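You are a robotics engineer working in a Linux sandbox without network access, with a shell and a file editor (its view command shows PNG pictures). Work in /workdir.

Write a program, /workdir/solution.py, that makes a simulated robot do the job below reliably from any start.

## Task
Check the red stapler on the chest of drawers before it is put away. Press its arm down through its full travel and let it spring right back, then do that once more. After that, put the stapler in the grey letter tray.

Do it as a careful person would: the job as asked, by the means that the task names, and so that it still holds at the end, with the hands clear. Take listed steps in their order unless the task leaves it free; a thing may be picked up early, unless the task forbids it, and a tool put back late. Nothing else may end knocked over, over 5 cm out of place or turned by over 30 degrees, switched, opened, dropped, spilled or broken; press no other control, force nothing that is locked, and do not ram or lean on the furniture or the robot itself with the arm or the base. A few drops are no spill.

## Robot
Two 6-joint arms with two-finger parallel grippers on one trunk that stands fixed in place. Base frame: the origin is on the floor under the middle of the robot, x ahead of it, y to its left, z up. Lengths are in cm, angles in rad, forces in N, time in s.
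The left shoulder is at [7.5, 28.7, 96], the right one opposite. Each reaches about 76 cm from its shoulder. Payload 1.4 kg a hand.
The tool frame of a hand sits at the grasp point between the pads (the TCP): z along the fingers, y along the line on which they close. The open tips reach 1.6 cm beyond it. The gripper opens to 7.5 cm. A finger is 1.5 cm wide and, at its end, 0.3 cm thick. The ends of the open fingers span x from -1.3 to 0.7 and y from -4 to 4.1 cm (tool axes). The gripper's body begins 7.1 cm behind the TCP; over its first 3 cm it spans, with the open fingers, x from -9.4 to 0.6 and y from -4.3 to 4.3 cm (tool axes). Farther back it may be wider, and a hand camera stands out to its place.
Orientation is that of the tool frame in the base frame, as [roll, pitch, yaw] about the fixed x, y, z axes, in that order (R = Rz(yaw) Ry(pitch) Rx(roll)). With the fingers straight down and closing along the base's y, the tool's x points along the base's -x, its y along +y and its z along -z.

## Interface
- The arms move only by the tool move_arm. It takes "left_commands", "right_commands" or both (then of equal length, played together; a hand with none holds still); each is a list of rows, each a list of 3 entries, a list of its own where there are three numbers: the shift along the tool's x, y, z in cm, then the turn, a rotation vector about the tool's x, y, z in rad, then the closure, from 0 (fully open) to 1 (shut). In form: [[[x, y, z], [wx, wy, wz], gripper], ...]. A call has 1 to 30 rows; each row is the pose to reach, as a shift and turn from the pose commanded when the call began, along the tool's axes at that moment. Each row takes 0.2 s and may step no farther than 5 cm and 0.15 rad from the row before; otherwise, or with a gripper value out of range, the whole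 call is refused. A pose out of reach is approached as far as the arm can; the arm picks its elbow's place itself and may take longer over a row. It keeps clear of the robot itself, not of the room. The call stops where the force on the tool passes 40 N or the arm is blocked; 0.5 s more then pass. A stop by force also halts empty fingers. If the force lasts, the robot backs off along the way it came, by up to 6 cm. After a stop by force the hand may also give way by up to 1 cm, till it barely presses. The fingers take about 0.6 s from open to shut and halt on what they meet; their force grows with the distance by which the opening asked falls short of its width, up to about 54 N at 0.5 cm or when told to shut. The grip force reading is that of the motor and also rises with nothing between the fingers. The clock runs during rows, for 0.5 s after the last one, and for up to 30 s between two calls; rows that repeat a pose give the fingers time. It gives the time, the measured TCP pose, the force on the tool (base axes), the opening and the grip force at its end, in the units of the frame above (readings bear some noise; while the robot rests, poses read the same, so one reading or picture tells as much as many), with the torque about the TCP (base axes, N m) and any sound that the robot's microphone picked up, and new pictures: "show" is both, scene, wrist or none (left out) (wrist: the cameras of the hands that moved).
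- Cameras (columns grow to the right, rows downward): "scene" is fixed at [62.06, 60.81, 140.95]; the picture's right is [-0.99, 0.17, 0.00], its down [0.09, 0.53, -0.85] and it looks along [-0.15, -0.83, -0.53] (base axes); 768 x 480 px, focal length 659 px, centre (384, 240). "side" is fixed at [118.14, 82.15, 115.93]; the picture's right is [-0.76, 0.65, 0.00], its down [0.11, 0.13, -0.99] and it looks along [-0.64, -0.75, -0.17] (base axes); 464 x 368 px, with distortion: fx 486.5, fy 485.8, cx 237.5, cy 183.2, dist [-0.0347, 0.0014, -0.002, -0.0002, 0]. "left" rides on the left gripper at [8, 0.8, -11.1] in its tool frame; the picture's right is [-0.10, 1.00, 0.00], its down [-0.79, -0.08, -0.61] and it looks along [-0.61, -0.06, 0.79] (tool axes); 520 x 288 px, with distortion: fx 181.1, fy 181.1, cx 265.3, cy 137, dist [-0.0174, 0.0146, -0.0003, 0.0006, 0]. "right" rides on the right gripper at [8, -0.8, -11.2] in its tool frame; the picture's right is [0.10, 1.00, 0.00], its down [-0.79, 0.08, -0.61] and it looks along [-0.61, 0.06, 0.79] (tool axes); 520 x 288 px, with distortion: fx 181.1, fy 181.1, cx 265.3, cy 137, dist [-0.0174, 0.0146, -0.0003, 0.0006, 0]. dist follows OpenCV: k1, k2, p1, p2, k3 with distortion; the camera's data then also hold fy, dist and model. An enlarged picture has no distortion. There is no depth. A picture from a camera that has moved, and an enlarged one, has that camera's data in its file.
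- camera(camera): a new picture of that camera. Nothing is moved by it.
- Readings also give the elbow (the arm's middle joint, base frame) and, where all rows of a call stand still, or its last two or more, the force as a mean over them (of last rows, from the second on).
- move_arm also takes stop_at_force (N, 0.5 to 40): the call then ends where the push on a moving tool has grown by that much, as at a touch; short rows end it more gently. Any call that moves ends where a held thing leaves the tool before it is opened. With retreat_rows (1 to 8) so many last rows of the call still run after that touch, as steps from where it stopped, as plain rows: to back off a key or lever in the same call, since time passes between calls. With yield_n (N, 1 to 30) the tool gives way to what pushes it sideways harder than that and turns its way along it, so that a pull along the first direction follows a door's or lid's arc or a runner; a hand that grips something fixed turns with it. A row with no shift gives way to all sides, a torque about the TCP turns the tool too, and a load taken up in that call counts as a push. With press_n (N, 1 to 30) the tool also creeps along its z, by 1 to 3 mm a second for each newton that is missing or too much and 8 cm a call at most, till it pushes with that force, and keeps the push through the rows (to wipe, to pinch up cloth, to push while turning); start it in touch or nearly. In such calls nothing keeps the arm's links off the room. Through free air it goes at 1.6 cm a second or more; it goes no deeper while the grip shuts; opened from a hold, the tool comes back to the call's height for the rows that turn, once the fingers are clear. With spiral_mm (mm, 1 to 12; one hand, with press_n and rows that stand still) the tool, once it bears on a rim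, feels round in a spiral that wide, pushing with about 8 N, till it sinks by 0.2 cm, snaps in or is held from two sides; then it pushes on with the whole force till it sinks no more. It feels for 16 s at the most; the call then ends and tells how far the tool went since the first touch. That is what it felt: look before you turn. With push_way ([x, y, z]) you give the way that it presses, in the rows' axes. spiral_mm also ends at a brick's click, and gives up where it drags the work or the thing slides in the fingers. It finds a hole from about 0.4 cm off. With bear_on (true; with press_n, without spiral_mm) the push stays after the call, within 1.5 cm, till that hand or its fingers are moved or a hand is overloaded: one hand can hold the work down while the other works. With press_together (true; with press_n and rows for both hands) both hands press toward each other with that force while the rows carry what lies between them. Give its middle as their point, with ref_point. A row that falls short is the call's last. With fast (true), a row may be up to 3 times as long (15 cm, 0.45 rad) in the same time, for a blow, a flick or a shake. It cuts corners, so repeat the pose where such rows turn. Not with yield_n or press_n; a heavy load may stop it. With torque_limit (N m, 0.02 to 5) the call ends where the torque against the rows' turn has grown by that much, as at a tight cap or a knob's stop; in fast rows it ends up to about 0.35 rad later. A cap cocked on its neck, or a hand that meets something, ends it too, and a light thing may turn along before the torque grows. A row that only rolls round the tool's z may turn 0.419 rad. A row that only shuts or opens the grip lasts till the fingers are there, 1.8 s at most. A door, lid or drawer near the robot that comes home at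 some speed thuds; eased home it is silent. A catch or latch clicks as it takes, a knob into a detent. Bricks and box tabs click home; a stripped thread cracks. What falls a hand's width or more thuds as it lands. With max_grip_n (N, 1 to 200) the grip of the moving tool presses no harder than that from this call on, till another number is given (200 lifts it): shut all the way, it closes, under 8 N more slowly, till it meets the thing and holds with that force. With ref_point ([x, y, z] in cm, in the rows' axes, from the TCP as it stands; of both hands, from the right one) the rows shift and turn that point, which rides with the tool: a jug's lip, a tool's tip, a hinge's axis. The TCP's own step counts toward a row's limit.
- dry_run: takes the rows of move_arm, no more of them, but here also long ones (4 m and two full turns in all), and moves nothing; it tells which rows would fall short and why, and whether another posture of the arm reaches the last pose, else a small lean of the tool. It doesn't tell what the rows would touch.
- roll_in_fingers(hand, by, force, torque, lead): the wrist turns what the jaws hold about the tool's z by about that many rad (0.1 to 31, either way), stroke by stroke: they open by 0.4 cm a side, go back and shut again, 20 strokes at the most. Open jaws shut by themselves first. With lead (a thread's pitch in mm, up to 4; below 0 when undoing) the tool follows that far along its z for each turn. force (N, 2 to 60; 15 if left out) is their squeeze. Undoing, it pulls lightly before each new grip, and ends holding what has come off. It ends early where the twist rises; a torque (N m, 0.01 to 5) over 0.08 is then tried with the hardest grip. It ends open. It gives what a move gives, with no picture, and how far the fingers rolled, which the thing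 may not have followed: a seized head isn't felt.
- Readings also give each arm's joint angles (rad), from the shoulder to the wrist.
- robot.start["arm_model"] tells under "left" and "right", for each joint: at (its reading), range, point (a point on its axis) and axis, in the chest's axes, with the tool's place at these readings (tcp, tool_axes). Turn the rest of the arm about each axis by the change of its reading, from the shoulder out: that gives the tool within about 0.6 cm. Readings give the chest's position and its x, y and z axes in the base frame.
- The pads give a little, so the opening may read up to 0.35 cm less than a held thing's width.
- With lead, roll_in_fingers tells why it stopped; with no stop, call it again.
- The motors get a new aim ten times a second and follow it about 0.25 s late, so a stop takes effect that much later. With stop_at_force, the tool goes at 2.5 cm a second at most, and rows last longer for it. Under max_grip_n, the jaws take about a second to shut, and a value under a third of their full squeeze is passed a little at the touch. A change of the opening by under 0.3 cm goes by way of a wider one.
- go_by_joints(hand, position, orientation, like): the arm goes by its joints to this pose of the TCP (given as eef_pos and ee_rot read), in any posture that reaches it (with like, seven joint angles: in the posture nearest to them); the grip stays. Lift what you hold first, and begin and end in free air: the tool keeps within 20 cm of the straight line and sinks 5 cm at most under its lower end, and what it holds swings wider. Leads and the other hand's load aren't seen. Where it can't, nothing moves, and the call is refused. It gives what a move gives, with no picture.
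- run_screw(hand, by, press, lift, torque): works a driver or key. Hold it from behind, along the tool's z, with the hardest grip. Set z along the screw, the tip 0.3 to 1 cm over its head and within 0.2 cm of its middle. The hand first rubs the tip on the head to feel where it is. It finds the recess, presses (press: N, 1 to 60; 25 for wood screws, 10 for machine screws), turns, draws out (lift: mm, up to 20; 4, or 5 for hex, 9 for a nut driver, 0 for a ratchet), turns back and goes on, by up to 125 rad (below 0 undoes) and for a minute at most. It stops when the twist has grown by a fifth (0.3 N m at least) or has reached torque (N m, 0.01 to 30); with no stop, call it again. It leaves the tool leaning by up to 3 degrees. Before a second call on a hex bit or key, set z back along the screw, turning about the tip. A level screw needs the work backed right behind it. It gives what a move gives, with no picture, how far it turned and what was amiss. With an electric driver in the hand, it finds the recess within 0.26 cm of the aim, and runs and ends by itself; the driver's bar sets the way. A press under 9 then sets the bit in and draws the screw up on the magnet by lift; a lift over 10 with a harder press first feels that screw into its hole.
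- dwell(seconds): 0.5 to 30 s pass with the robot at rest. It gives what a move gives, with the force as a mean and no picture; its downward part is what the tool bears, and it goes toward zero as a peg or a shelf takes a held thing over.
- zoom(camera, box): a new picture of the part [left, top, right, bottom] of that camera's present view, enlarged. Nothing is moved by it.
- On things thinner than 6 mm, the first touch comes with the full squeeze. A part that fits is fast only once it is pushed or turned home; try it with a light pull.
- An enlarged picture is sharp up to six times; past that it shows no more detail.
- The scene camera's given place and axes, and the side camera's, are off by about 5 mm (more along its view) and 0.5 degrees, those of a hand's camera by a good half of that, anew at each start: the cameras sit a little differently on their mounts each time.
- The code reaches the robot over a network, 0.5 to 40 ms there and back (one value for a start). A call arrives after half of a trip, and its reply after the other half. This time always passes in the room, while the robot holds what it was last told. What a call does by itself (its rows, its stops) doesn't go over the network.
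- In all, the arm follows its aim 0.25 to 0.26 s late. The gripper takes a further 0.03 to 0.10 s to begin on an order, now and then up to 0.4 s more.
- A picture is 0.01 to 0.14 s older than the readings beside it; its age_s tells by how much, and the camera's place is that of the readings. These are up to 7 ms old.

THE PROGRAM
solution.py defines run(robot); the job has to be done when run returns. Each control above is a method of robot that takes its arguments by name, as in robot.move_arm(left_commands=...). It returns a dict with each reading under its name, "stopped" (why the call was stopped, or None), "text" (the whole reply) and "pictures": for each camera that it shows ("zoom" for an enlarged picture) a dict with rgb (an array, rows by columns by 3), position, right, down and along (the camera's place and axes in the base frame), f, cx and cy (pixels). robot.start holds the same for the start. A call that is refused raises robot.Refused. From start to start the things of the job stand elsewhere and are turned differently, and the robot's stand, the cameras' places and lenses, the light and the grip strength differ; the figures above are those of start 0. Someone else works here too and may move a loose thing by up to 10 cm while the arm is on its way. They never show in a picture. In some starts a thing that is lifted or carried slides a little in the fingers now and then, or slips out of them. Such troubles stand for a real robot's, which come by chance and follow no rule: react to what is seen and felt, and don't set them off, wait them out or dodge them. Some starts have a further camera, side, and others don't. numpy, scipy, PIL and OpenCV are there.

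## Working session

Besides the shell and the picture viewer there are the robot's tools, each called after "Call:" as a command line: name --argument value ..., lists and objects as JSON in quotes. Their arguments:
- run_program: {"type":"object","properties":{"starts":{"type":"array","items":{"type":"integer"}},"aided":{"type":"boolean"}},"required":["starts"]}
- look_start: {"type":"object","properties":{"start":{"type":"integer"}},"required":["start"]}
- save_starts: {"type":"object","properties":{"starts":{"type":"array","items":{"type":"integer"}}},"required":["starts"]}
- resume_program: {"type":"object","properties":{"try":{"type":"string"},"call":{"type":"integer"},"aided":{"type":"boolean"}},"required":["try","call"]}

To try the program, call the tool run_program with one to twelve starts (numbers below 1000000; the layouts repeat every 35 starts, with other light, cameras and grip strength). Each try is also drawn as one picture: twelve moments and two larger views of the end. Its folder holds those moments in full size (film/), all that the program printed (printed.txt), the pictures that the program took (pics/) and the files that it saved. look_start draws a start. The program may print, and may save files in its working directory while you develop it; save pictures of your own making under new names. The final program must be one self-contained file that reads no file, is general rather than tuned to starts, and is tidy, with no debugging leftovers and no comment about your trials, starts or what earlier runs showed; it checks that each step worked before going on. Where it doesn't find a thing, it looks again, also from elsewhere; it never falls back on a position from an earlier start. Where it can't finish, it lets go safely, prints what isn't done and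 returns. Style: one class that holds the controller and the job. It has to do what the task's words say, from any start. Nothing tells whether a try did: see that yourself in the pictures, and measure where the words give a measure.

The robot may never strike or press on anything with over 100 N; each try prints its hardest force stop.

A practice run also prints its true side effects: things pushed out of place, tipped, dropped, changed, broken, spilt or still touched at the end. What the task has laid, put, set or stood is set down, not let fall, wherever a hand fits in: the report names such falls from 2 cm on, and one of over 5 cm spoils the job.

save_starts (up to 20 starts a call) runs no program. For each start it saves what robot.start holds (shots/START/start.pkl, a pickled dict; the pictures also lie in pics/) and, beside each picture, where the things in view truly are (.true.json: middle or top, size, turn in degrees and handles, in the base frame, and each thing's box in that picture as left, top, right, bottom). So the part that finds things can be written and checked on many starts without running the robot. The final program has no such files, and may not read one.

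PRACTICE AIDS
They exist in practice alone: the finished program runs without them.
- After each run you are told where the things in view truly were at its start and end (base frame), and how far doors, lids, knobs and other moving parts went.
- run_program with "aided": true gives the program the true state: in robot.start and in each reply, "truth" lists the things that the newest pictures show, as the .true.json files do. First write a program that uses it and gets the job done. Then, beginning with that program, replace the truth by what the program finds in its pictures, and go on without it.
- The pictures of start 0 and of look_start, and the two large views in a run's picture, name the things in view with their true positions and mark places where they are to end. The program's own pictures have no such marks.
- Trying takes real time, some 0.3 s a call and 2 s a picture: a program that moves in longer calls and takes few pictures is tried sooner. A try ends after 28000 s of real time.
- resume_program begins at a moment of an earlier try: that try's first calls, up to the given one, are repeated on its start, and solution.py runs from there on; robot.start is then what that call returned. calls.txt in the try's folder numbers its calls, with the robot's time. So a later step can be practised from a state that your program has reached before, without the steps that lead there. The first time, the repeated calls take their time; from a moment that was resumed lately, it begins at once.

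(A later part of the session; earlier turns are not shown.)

View /workdir/pics/b.png

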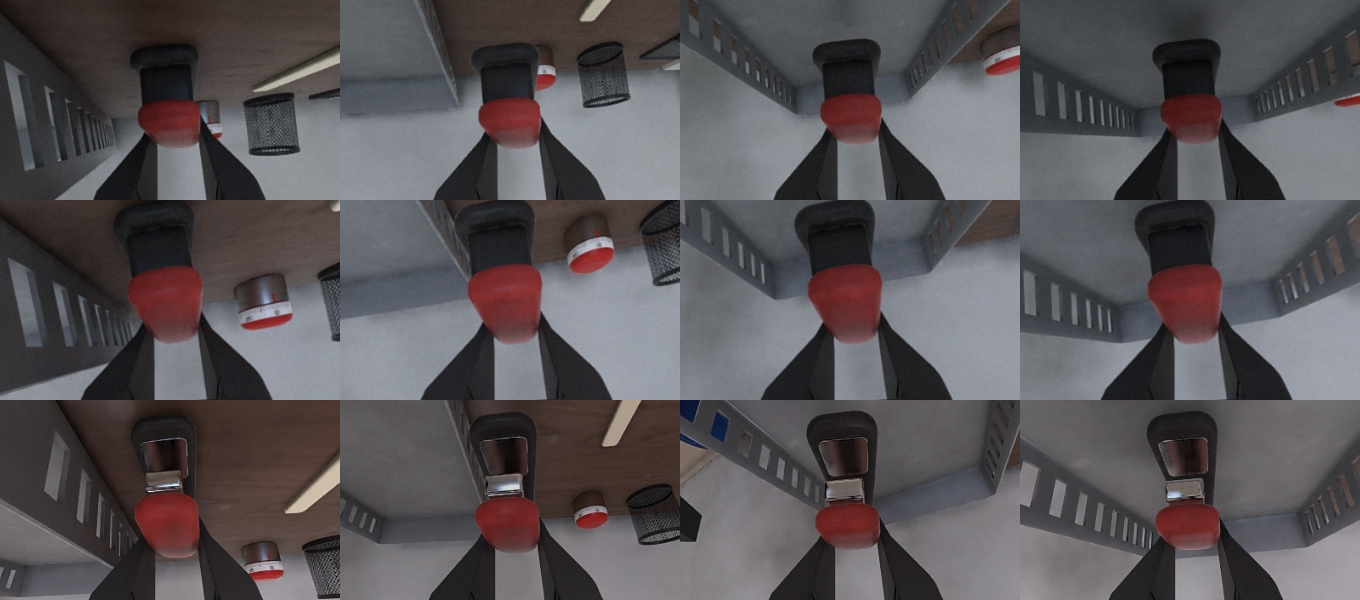

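```bash
cd /workdir/dev && ls -la && cat build.sh && cat p1_head.py && cat p2_see.py
```

```text
total 188
drwxr-xr-x 2 agent agent  4096 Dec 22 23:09 .
drwxr-xr-x 8 agent agent  4096 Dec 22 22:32 ..
-rw-r--r-- 1 agent agent  1949 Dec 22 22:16 base.py
-rwxr-xr-x 1 agent agent   237 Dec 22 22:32 build.sh
-rw-r--r-- 1 agent agent  2880 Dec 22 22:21 fitshape.py
-rw-r--r-- 1 agent agent  2367 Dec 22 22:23 fitshape2.py
-rw-r--r-- 1 agent agent  3110 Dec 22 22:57 kin.py
-rw-r--r-- 1 agent agent  2872 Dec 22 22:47 p1_head.py
-rw-r--r-- 1 agent agent 12668 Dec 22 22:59 p2_see.py
-rw-r--r-- 1 agent agent  9384 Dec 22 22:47 p3_plan.py
-rw-r--r-- 1 agent agent 17865 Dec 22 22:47 p4_job.py
-rw-r--r-- 1 agent agent 13752 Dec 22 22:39 p4_old.py
-rw-r--r-- 1 agent agent  9853 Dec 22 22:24 per.py
-rw-r--r-- 1 agent agent   698 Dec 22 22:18 sheet.py
-rw-r--r-- 1 agent agent 42789 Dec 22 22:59 sol.py
-rw-r--r-- 1 agent agent   976 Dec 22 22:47 tplan.py
-rwxr-xr-x 1 agent agent   297 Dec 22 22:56 tr.sh
-rw-r--r-- 1 agent agent  1190 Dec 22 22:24 tst.py
-rw-r--r-- 1 agent agent   570 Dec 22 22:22 ttray.py
-rw-r--r-- 1 agent agent  1178 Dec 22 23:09 ttray2.py
-rw-r--r-- 1 agent agent  4157 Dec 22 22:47 wrap.py
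-rw-r--r-- 1 agent agent  1723 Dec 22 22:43 x_block.py
#!/bin/bash
cd /workdir/dev; cat p1_head.py p2_see.py p3_plan.py p4_job.py > sol.py
if [ "$1" = final ]; then cp sol.py ../solution.py; else cat sol.py wrap.py $1 > ../solution.py; fi
python3 -m py_compile ../solution.py && wc -l sol.py
"""Press the red stapler's arm down twice, then set the stapler into the grey letter tray.

Lengths are in cm and angles in rad. A pose is a place and a matrix whose columns are its axes.
The stapler's origin is the middle of its sole, with x toward its nose and z up.
"""
import cv2
import numpy as np
from scipy.optimize import least_squares
from scipy.spatial.transform import Rotation

UP = np.array([0.0, 0.0, 1.0])
TOP = 80.0  # height of the chest of drawers

# The letter tray: half width and length, heights over the chest, half width of its open end.
TRAY_HALF = np.array([12.6, 17.1])
TRAY_WALL, TRAY_LIP, TRAY_FLOOR = 6.5, 1.2, 0.4
TRAY_MOUTH = 9.7

# The stapler's red arm as cross sections: x, half width, underside, top.
ARM_SECTIONS = np.array([
    (-7.02, 0.87, 3.22, 3.84), (-6.65, 1.59, 2.55, 4.01), (-6.06, 1.73, 2.39, 4.14),
    (-2.84, 1.82, 3.06, 4.88), (0.63, 1.82, 3.56, 5.47), (3.33, 1.83, 3.90, 5.64),
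    (5.54, 1.74, 4.04, 5.58), (6.56, 1.55, 4.16, 5.52), (7.09, 0.75, 4.57, 5.44)])
ARM_MIDDLE = np.array([0.0, 0.0, 4.2])
HINGE = np.array([-5.9, 0.0, 2.4])
FULL_TRAVEL = np.radians(9)
STAPLER_HALF = np.array([7.5, 1.9])
STAPLER_WEIGHT = 2.3
RED = 0.35  # redness that parts red plastic from brown wood

FINGERTIP = np.array([0.2, 0.0, 1.4])  # centre of the rounded end of the shut fingers
FULL_OPENING = 7.5
JOINT_STIFFNESS = (8000, 8000, 8000, 8000, 1100, 1000, 1000)  # N cm per rad
JOINT_GIVE = 0.122  # a joint that trails its aim by much more counts as blocked


# ---------------------------------------------------------------- geometry

def turn(vector):
    return Rotation.from_rotvec(vector).as_matrix()


def turn_of(matrix):
    return Rotation.from_matrix(matrix).as_rotvec()


def grid(*axes):
    return np.stack(np.meshgrid(*axes, indexing="ij"), -1).reshape(-1, len(axes)).astype(float)


def eased(count):
    """Shares from 0 to 1 that start and end slowly."""
    time = np.linspace(0, 1, count + 1)[1:]
    return time ** 2 * (3 - 2 * time)


def level_way(yaw):
    return np.stack([np.cos(yaw), np.sin(yaw), np.zeros_like(yaw)], -1)


def yaw_of(way):
    return np.arctan2(way[..., 1], way[..., 0])


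def tool_axes(heading, lean):
    """Fingers down, leaning forward toward the heading, and closing level across it."""
    ahead = level_way(heading)
    lean = np.asarray(lean)[..., None]
    z = ahead * np.sin(lean) - UP * np.cos(lean)
    y = np.cross(UP, ahead)
    return np.stack([np.cross(y, z), y, z], -1)


def seen_from(spot, points):
    """Level coordinates of points in the frame of something at spot = (x, y, yaw)."""
    return (points[..., :2] - spot[:2]) @ turn(UP * spot[2])[:2, :2]


def outside_box(flat, half):
    """Signed level distance from the outline of a rectangle."""
    over = np.abs(flat) - half
    return np.linalg.norm(np.maximum(over, 0), axis=-1) + np.minimum(over.max(-1), 0)


# ---------------------------------------------------------------- pictures

def make_view(picture):
    """A picture freed of distortion, with its camera and a map of how red each pixel is."""
    view = {key: np.asarray(picture[key], float) for key in ("position", "right", "down", "along")}
    f, cx, cy = (float(picture[key]) for key in ("f", "cx", "cy"))
    rgb = np.ascontiguousarray(picture["rgb"], np.float32)
    if picture.get("dist") is not None:
        lens = np.array([[f, 0, cx], [0, picture.get("fy", f), cy], [0, 0, 1]])
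        ideal = np.array([[f, 0, cx], [0, f, cy], [0, 0, 1]])
        maps = cv2.initUndistortRectifyMap(lens, np.asarray(picture["dist"], float), None, ideal,
                                           rgb.shape[1::-1], cv2.CV_32FC1)
        rgb = cv2.remap(rgb, *maps, cv2.INTER_LINEAR, borderMode=cv2.BORDER_REPLICATE)
    rgb = cv2.GaussianBlur(rgb, (0, 0), 0.8)
    redness = (rgb[..., 0] - rgb[..., 1:].max(-1)) / (rgb[..., 0] + 12)
    return dict(view, f=f, cx=cx, cy=cy, rgb=rgb, redness=redness)


def project(view, points):
    offset = points - view["position"]
    depth = np.maximum(offset @ view["along"], 0.5)
    return np.stack([view["cx"] + view["f"] * (offset @ view["right"]) / depth,
                     view["cy"] + view["f"] * (offset @ view["down"]) / depth], -1)


def on_level(view, pixels, height):
    """Where the rays through the pixels meet a level plane."""
    rays = view["along"] + (pixels - [view["cx"], view["cy"]]) / view["f"] @ [view["right"], view["down"]]
    return view["position"] + rays * (height - view["position"][2]) / np.minimum(rays[:, 2:], -1e-3)


def sample(image, pixels, outside, *layer):
    col, row = np.moveaxis(np.rint(pixels).astype(int), -1, 0)
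    rows, cols = image.shape[:2]
    inside = (col >= 0) & (col < cols) & (row >= 0) & (row < rows)
    return np.where(inside, image[(row.clip(0, rows - 1), col.clip(0, cols - 1), *layer)], outside)


# ---------------------------------------------------------------- seeing the tray

def tray_edges():
    """Points on the tray's rim, foot, lip and slots, and the direction of the edge at each."""
    side, end = TRAY_HALF
    lines = [((-TRAY_MOUTH, -end, TRAY_LIP), (TRAY_MOUTH, -end, TRAY_LIP), 8)]
    lines += [((-side, end, z), (side, end, z), 10) for z in (0.2, TRAY_WALL)]
    for s in (-1, 1):
        lines += [((s * side, -end, z), (s * side, end, z), 14) for z in (0.2, TRAY_WALL)]
        lines += [((s * side, y, 2), (s * side, y, 5), 1) for y in np.linspace(-13, 13, 8)]
        lines += [((s * TRAY_MOUTH, -end, TRAY_WALL), (s * side, -end, TRAY_WALL), 1),
                  ((s * TRAY_MOUTH, -end, TRAY_LIP), (s * TRAY_MOUTH, -end, TRAY_WALL), 2)]
    points, ways = [], []
    for first, last, count in lines:
        span = np.subtract(last, first)
        points += [first + span * (i + 0.5) / count for i in range(count)]
        ways += [span / np.linalg.norm(span)] * count
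    return np.array(points), np.array(ways)


TRAY_POINTS, TRAY_WAYS = tray_edges()
TRAY_INSIDE = grid([-6, 0, 6], [-10, -3, 3, 10], [TRAY_FLOOR])


def stood_at(points, spots):
    """The points of a thing that stands on the chest, for each of the spots (x, y, yaw)."""
    c, s = np.cos(spots[:, 2:]), np.sin(spots[:, 2:])
    x, y, z = points.T
    return np.stack([spots[:, :1] + c * x - s * y, spots[:, 1:2] + s * x + c * y, TOP + z + 0 * c], -1)


def edge_distances(view):
    """Each pixel's distance from the nearest edge, for twelve directions of edge."""
    level = cv2.GaussianBlur(np.log(view["rgb"] + 20), (0, 0), 0.6)
    gx, gy = (cv2.Sobel(level, cv2.CV_32F, *order) for order in ((1, 0), (0, 1)))
    strongest = np.hypot(gx, gy).argmax(-1)[..., None]
    gx, gy = (1000 * np.take_along_axis(g, strongest, -1)[..., 0] for g in (gx, gy))
    grain = max(float(np.median(np.hypot(gx, gy))), 8.0)
    edges = cv2.Canny(gx.astype(np.int16), gy.astype(np.int16), 2.2 * grain, 4 * grain, L2gradient=True) > 0
    way = np.arctan2(gx, -gy)
    layers = [~(edges & (np.abs(np.sin(way - k * np.pi / 12)) < 0.3)) for k in range(12)]
    return np.stack([cv2.distanceTransform(layer.astype(np.uint8), cv2.DIST_L2, 3) for layer in layers], -1)


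def tray_match(view, distances, spots, slack):
    """From 0 to 1: how well a tray at each spot explains the picture's edges and grey."""
    pixels = project(view, stood_at(TRAY_POINTS, spots))
    ways = project(view, stood_at(TRAY_POINTS + TRAY_WAYS, spots)) - pixels
    gaps = sample(distances, pixels, 99, np.rint(yaw_of(ways) * 12 / np.pi).astype(int) % 12)
    per_cm = view["f"] / np.linalg.norm(stood_at(np.zeros((1, 3)), spots) - view["position"], axis=-1)
    on_edges = np.exp(-0.5 * (gaps / (slack * per_cm + 0.5)) ** 2).mean(1)
    grey = (sample(view["redness"], project(view, stood_at(TRAY_INSIDE, spots)), 1) < 0.1).mean(1)
    return on_edges * (0.5 + 0.5 * grey)


def refine_tray(view, distances, spot, steps):
    around = grid(*[np.arange(-2, 3)] * 3) * [1, 1, 0.04]
    for step in steps:
        spots = spot + step * around
        matches = tray_match(view, distances, spots, max(0.7 * step, 0.25))
        spot = spots[matches.argmax()]
    return matches.max(), spot


def find_tray(view, known=None):
    """The match and spot of the tray. A known spot stands unless another fits clearly better."""
    distances = edge_distances(view)
    places = grid(np.arange(26, 86, 2), np.arange(-44, 45, 2), [0])
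    if known is not None:
        places = places[np.linalg.norm(places[:, :2] - known[:2], axis=1) < 15]
    rough = []
    for yaw in np.arange(0, 2 * np.pi, np.pi / 24):
        spots = places + [0, 0, yaw]
        matches = tray_match(view, distances, spots, 1.0)
        rough += [(matches[i], spots[i]) for i in np.argsort(-matches)[:2]]
    rough.sort(key=lambda found: -found[0])
    match, spot = max((refine_tray(view, distances, spot + [0, 0, flip], (1.0, 0.5, 0.25))
                       for _, spot in rough[:12] for flip in (0, np.pi)), key=lambda found: found[0])
    if known is not None:
        still = refine_tray(view, distances, known, (0.15,))[0]
        if still > match - 0.07:
            return still, known
    return match, spot


def tray_unchanged(before, now, spot):
    """The share of the tray's sharpest marks in an earlier view that a later view shows in place."""
    greys = [np.log(view["rgb"].mean(-1) + 20) for view in (before, now)]
    outline = cv2.convexHull(project(before, stood_at(TRAY_POINTS, spot[None]))[0].astype(np.int32))
    region = cv2.fillConvexPoly(np.zeros(greys[0].shape, np.uint8), outline, 1)
    marks = cv2.goodFeaturesToTrack(greys[0], 60, 0.01, 5, mask=region)[:, 0].tolist()
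    patches = [[cv2.getRectSubPix(grey, (9, 9), mark) for grey in greys] for mark in marks]
    return np.mean([cv2.matchTemplate(*pair, cv2.TM_CCOEFF_NORMED)[0, 0] > 0.88 for pair in patches])


# ---------------------------------------------------------------- seeing the stapler

def arm_surface():
    x, half, low, high = ARM_SECTIONS.T[..., None]
    angle = np.linspace(0, 2 * np.pi, 20, endpoint=False)
    power = np.where(np.sin(angle) > 0, 0.4, 0.81)
    y, z = (np.sign(part) * np.abs(part) ** power for part in (np.cos(angle), np.sin(angle)))
    return np.stack([x + 0 * y, half * y, (high + low) / 2 + (high - low) / 2 * z], -1)


ARM_SURFACE = arm_surface()
BASE_POINTS = np.vstack([grid(np.linspace(-6.5, 6.5, 14), [-1.6, 0, 1.6], [0.6]),
                         grid([-6, -5], [-1, 1], [1.3, 2.0])])

# How far a fit may stray from its guess: x, y, z, turns about x, y, z, the arm's travel, apparent size.
FROM_AFAR = (4.0, 4.0, 0.05, 0.01, 0.01, 0.5, 0.0, 0.012)
FROM_HAND = (1.5, 1.5, 1.2, 0.05, 0.05, 0.1, 0.0, 0.0)
IN_FINGERS = (0.8, 0.8, 0.8, 0.12, 0.12, 0.12, 0.0, 0.0)
ONLY_TRAVEL = (0.1, 0.1, 0.02, 0.004, 0.004, 0.01, 0.15, 0.0)


def middle_of(stapler):
    return stapler["place"] + stapler["axes"] @ ARM_MIDDLE


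def stapler_at(middle, axes):
    return dict(place=middle - axes @ ARM_MIDDLE, axes=axes, travel=0.0, size=1.0)


def relative(stapler, place, axes):
    return stapler_at(axes.T @ (middle_of(stapler) - place), axes.T @ stapler["axes"])


def carried(held, place, axes):
    return stapler_at(place + axes @ middle_of(held), axes @ held["axes"])


def red_outlines(view):
    red = (view["redness"] > RED).astype(np.uint8)
    outlines = cv2.findContours(red, cv2.RETR_EXTERNAL, cv2.CHAIN_APPROX_NONE)[0]
    limit = np.array(red.shape[::-1]) - 2
    free = [o[((o > 1) & (o < limit)).all(-1)] for o in outlines if cv2.contourArea(o) > 60]
    return [outline.astype(float) for outline in free if len(outline) > 30]


def arm_pieces(view, stapler):
    """The red arm's silhouette, as three convex polygons."""
    surface = (ARM_SURFACE - HINGE) @ turn([0, stapler["travel"], 0]).T + HINGE
    surface = ARM_MIDDLE + (surface - ARM_MIDDLE) * stapler["size"]
    pixels = project(view, surface @ stapler["axes"].T + stapler["place"])
    pieces = [pixels[first:last].reshape(-1, 2) for first, last in ((0, 4), (3, 6), (5, 9))]
    return [piece[cv2.convexHull(piece.astype(np.float32), returnPoints=False)[:, 0]] for piece in pieces]


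def outside_pieces(pieces, pixels):
    gaps = []
    for corners in pieces:
        sides = np.roll(corners, -1, 0) - corners
        normals = sides[:, ::-1] * [1, -1] / (np.linalg.norm(sides, axis=1, keepdims=True) + 1e-9)
        gaps.append((pixels @ normals.T - (corners * normals).sum(1)).max(1))
    return np.min(gaps, 0) + 0.5


def fit_stapler(view, outline, guess, doubt):
    """Move a guessed stapler until its red arm fits the outline, and rate the result."""
    pixels = outline[np.linspace(0, len(outline) - 1, 100).astype(int)]
    noise = 0.4 + 0.04 * view["f"] / np.linalg.norm(middle_of(guess) - view["position"])

    def changed(change):
        change = change * doubt
        return dict(stapler_at(middle_of(guess) + change[:3], turn(change[3:6]) @ guess["axes"]),
                    travel=guess["travel"] + change[6], size=guess["size"] + change[7])

    def misfit(change, width):
        gaps = outside_pieces(arm_pieces(view, changed(change)), pixels) / (noise * width)
        return np.r_[0.5 * np.sign(gaps) * np.sqrt(np.log1p(gaps ** 2)), change]

    change = np.zeros(8)
    for width in (12, 3, 1):
        solved = least_squares(misfit, change, args=(width,), max_nfev=15, ftol=1e-3)
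        change = solved.x
    stapler = changed(change)
    pieces = arm_pieces(view, stapler)
    shape = np.zeros(view["redness"].shape, np.uint8)
    for piece in pieces:
        cv2.fillConvexPoly(shape, np.rint(piece.clip(-9999, 9999)).astype(np.int32), 1)
    red = (view["redness"] > RED) & (shape > 0)
    base = project(view, BASE_POINTS @ stapler["axes"].T + stapler["place"])
    base = base[sample(shape, base, 1) == 0]
    shade = view["rgb"][..., 0]
    dark = np.mean(sample(shade, base, 255) < 0.3 * np.median(shade[red])) if red.any() and len(base) else 0.0
    return dict(stapler, cost=solved.cost, dark_base=dark, filled=red.sum() / max(shape.sum(), 1),
                in_view=shape.sum() / (1 + sum(cv2.contourArea(piece.astype(np.float32)) for piece in pieces)),
                on_edge=np.mean(np.abs(outside_pieces(pieces, pixels)) < 2 * noise))


def refit_stapler(view, known, doubt):
    """Fit a known stapler to all the red around it; None if too much of it is hidden."""
    pieces = arm_pieces(view, known)
    near = [outline for outline in red_outlines(view) if outside_pieces(pieces, outline).min() < 5]
    fit = fit_stapler(view, np.vstack(near), known, doubt) if near else None
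    return fit if fit and fit["filled"] > 0.6 and fit["on_edge"] > 0.55 else None


def badness(fit):
    return fit["cost"] + 30 * (1 - fit["dark_base"]) + 30 * (1 - fit["filled"])


def find_stapler(view):
    """The stapler, upright or on its side, that best fits a red patch on the chest, or None."""
    fits = []
    for outline in red_outlines(view):
        for roll in (0, np.pi / 2, -np.pi / 2):
            flat = on_level(view, outline, TOP + (STAPLER_HALF[1] if roll else ARM_MIDDLE[2]))
            middle = flat.mean(0)
            if not (28 < middle[0] < 100 and abs(middle[1]) < 50):
                continue
            yaw = yaw_of(np.linalg.svd(flat - middle, full_matrices=False)[2][0])
            for flip in (0, np.pi):
                guess = stapler_at(middle, turn(UP * (yaw + flip)) @ turn([roll, 0, 0]))
                fits.append(fit_stapler(view, outline, guess, FROM_AFAR))
    fits = [fit for fit in fits if fit["filled"] > 0.72 and fit["in_view"] > 0.45 and fit["on_edge"] > 0.5]
    return min(fits, key=badness, default=None)
```

```bash
cd /workdir/dev && cat p3_plan.py
```

```text
# ---------------------------------------------------------------- reach and clearance

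def pose_in(reading, hand):
    return (np.array(reading[f"{hand}_eef_pos"], float),
            Rotation.from_euler("xyz", reading[f"{hand}_ee_rot"]).as_matrix())


def joint_lines(model, angles):
    """Each joint's axis at these angles, with a point on it measured from the TCP."""
    rotation, shift, lines = np.eye(3), np.zeros(3), []
    for point, axis, change in zip(np.array(model["point"]), np.array(model["axis"]), np.subtract(angles, model["at"])):
        lines.append((shift + rotation @ point, rotation @ axis))
        step = turn(change * axis)
        shift, rotation = shift + rotation @ (point - step @ point), rotation @ step
    return [(point - shift - rotation @ model["tcp"], axis) for point, axis in lines]


def give_per_newton(joints, axes):
    """The angle by which each soft joint trails its aim when the fingertip pushes down."""
    return np.array([axis @ np.cross(UP, axes @ FINGERTIP - point) for point, axis in joints]) / JOINT_STIFFNESS


def bearing_down(joints, place, axes, force):
    """The command with which the hand, standing at this pose, pushes straight down with that force."""
    shift = np.zeros(3)
    for (point, axis), angle in zip(joints[::-1], force * give_per_newton(joints, axes)[::-1]):
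        give = turn(angle * axis)
        shift, axes = point + give @ (shift - point), give @ axes
    return place + shift, axes


def arm_dimensions(start, hand):
    model = start["arm_model"][hand]
    joints = np.array(model["point"], float)
    roll = np.array(model["axis"][6])
    knuckle = joints[6] + roll * ((joints[5] - joints[6]) @ roll)
    foot = np.r_[joints[0, :2], joints[1, 2]]
    return dict(shoulder=foot + start["chest position"],
                offset=np.linalg.norm(joints[1] - foot),
                upper=np.linalg.norm(joints[3] - joints[1]),
                fore=np.linalg.norm(joints[4] - joints[3]),
                wrist=np.linalg.norm(knuckle - joints[4]),
                knuckle=np.array(model["tool_axes"]) @ (knuckle - model["tcp"]))


def spare_reach(arm, place, axes):
    """Roughly how many cm a tool pose keeps from a stretched elbow and from the wrist's stops."""
    knuckle = place + axes @ arm["knuckle"] - arm["shoulder"]
    outward = level_way(yaw_of(knuckle))
    fingers = axes[..., 2]
    slope = np.arctan2((fingers * outward).sum(-1), -fingers[..., 2])
    out = (knuckle * outward).sum(-1) - arm["offset"] - arm["wrist"] * np.sin(slope)
    up = knuckle[..., 2] + arm["wrist"] * np.cos(slope)
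    span = np.hypot(out, up)
    bend = (span ** 2 + arm["fore"] ** 2 - arm["upper"] ** 2) / (2 * span * arm["fore"])
    pitch = np.arctan2(out, -up) - np.arccos(bend.clip(-1, 1)) - slope
    back = -outward * np.cos(slope)[..., None] - UP * np.sin(slope)[..., None]
    roll = np.arccos((axes[..., 0] * back).sum(-1).clip(-1, 1))
    stretch = arm["upper"] + arm["fore"] - 0.8 - span
    return np.min([stretch, 15 * (1.7 - pitch), 15 * (pitch + 1.2), 15 * (1.95 - roll)], axis=0)


def within_reach(arm, place, axes):
    """The place, drawn toward the shoulder as far as it takes to reach it."""
    inward = -level_way(yaw_of(place + axes @ arm["knuckle"] - arm["shoulder"]))
    places = place + np.arange(0, 25, 0.05)[:, None] * inward
    return places[np.argmax(spare_reach(arm, places, axes) >= 0)]


def hand_balls(opening):
    """Balls (x, y, z, radius) in the tool frame that cover the fingers, the camera and its stalk."""
    balls = [(8.7, 0.9, -12.0, 1.7), (6.5, 0.7, -11.9, 0.8), (4.5, 0.5, -11.8, 0.8),
             (2.0, 0.3, -11.7, 0.8), (0.0, 0.0, -7.3, 1.0), (0.0, -4.0, -7.3, 1.0), (0.0, 4.0, -7.3, 1.0)]
    for z, back in ((1.4, -1.0), (-0.5, -2.0), (-2.0, -2.8), (-3.5, -3.8), (-5.0, -5.5), (-6.3, -8.5)):
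        half = 0.15 + 0.125 * (1.6 - z)
        balls += [(x, side * (opening / 2 + half), z, half) for side in (-1, 1) for x in (0.6 - half, back)]
    return np.array(balls)


def hand_points(place, axes, balls):
    return place[..., None, :] + balls[:, :3] @ np.swapaxes(axes, -1, -2)


def height_over_tray(axes):
    """The TCP's height at which the lowest part of the hand is level with the tray's rim."""
    balls = hand_balls(FULL_OPENING)
    return TOP + TRAY_WALL - np.min(balls[:, :3] @ axes[2] - balls[:, 3])


def room_around(place, axes, opening, tray):
    """Room between the hand and the tray's walls or the chest: for the camera, and for the fingers."""
    balls = hand_balls(opening)
    points = hand_points(place, axes, balls)
    height = points[..., 2] - TOP
    beside = outside_box(seen_from(tray, points), TRAY_HALF)
    wall = np.hypot(beside, np.maximum(height - TRAY_WALL, 0)) - 0.2 - balls[:, 3]
    camera = np.minimum(wall[..., :4].min(-1), height[..., 0] - balls[0, 3])
    return camera, wall[..., 4:].min(-1)


def lacking(value, wanted):
    return np.maximum(wanted - value, 0) ** 2


def reach_cost(arm, place, axes, rise):
    spare = np.minimum(spare_reach(arm, place, axes), spare_reach(arm, place + rise * UP, axes))
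    return 0.4 * lacking(spare, 2.0) + 30 * lacking(spare, 0.3)


def press_pose(stapler, style, travel=0.0):
    """Tool pose at which the shut fingers touch the top of the stapler's arm at this travel."""
    along, heading, lean, roll = np.moveaxis(style, -1, 0)
    axes = tool_axes(yaw_of(stapler["axes"][:, 0]) + heading, lean) @ turn(roll[..., None] * UP)
    top = np.interp(along, ARM_SECTIONS[:, 0], ARM_SECTIONS[:, 3]) + 0.4
    touch = (np.stack([along, 0 * along, top], -1) - HINGE) @ turn([0, travel, 0]).T + HINGE
    return touch @ stapler["axes"].T + stapler["place"] - axes @ FINGERTIP, axes


def plan_press(arm, stapler, tray):
    """Choose where on the arm to press, and the tool's heading from the nose, lean and roll."""
    styles = grid([1.75, 2.5, 3.25, 4.0], np.radians(np.arange(0, 360, 10)),
                  np.radians(np.arange(24, 80, 3)), np.radians([0, -25, 25, -50, 50]))
    place, axes = press_pose(stapler, styles)
    camera, fingers = room_around(place - 2.0 * UP, axes, 0.0, tray)
    along, heading, lean, roll = styles.T
    cost = (reach_cost(arm, place, axes, 3.0) + lacking(camera, 3.0) + 20 * lacking(camera, 1.2)
            + lacking(fingers, 1.5) + 0.5 * (4.0 - along) ** 2 + 4 * np.sin(heading) ** 2 + lean ** 2 + 2 * roll ** 2)
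    return styles[cost.argmin()], cost.min()


def grip_pose(stapler, style):
    """Tool pose with the fingers on both sides of the stapler's arm."""
    along, heading, lean, height = np.moveaxis(style, -1, 0)[:4]
    return (np.stack([along, 0 * along, height], -1) @ stapler["axes"].T + stapler["place"],
            tool_axes(yaw_of(stapler["axes"][:, 0]) + heading, lean))


def plan_set_down(arm, tray, lean, height, aheads):
    """For each distance of the stapler's middle ahead of the TCP: the cost and the tool pose
    of the best spot in the tray."""
    spots = grid(np.arange(-8, 8.1, 1.0), np.arange(-12, 12.1, 1.5), np.radians(np.arange(-72, 73, 8)))
    place = np.c_[spots[:, :2] @ turn(UP * tray[2])[:2, :2].T + tray[:2],
                  np.full(len(spots), TOP + TRAY_FLOOR + height)]
    heading = yaw_of(place - arm["shoulder"]) + spots[:, 2]
    axes = tool_axes(heading, lean)
    camera, fingers = room_around(place, axes, 6.0, tray)
    cost = (reach_cost(arm, place, axes, 5.0) + 0.6 * lacking(camera, 3.5) + 20 * lacking(camera, 1.2)
            + 0.6 * lacking(fingers, 2.5) + 0.003 * (spots[:, :2] ** 2).sum(1) + 0.3 * spots[:, 2] ** 2)
    plans = []
    for ahead in aheads:
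        corners = grid([-1, 1], [-1, 1], [0]) * np.r_[STAPLER_HALF, 0] + [ahead, 0, 0]
        corners = hand_points(place, turn(heading[:, None] * UP), corners)
        room = -outside_box(seen_from(tray, corners), TRAY_HALF).max(1) - 0.3
        total = cost + 0.6 * lacking(room, 4.0) + 20 * lacking(room, 1.8)
        best = total.argmin()
        plans.append((total[best], place[best], axes[best]))
    return plans


def plan_grip(arm, stapler, tray):
    """Choose the grip (place along the arm, heading, lean, height, opening) that suits both pick and place."""
    alongs = np.array([-3.0, -1.5, 0.0, 1.5, 3.0])
    along, end, skew, raised = grid(alongs, [0, np.pi], np.radians(np.arange(-24, 25, 6)), [0, 0.5, 1.0]).T
    height = 2.9 + raised * (1 + 0.13 * along)
    best = (np.inf, None)
    for lean in np.radians(np.arange(21, 67, 3)):
        set_down = np.array([plan[0] for plan in plan_set_down(arm, tray, lean, 3.4, alongs)])
        for opening in (FULL_OPENING, 6.5, 5.6):
            styles = np.c_[along, end + skew, np.full(len(end), lean), height, np.full(len(end), opening)]
            place, axes = grip_pose(stapler, styles)
            camera, fingers = room_around(place, axes, opening, tray)
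            play = opening / 2 * np.cos(skew) - 2.2 * np.abs(np.sin(skew)) - STAPLER_HALF[1]
            cost = (reach_cost(arm, place, axes, 5.0) + lacking(camera, 2.8) + 20 * lacking(camera, 1.0)
                    + 2 * lacking(fingers, 1.0) + lacking(play, 1.8) + 20 * lacking(play, 0.7) + 12 * skew ** 2
                    + 0.12 * along ** 2 + 0.5 * lean ** 2 + 0.5 * raised
                    + np.interp(-along * np.cos(end), alongs, set_down))
            if cost.min() < best[0]:
                best = (cost.min(), styles[cost.argmin()])
    return best[1], best[0]
```

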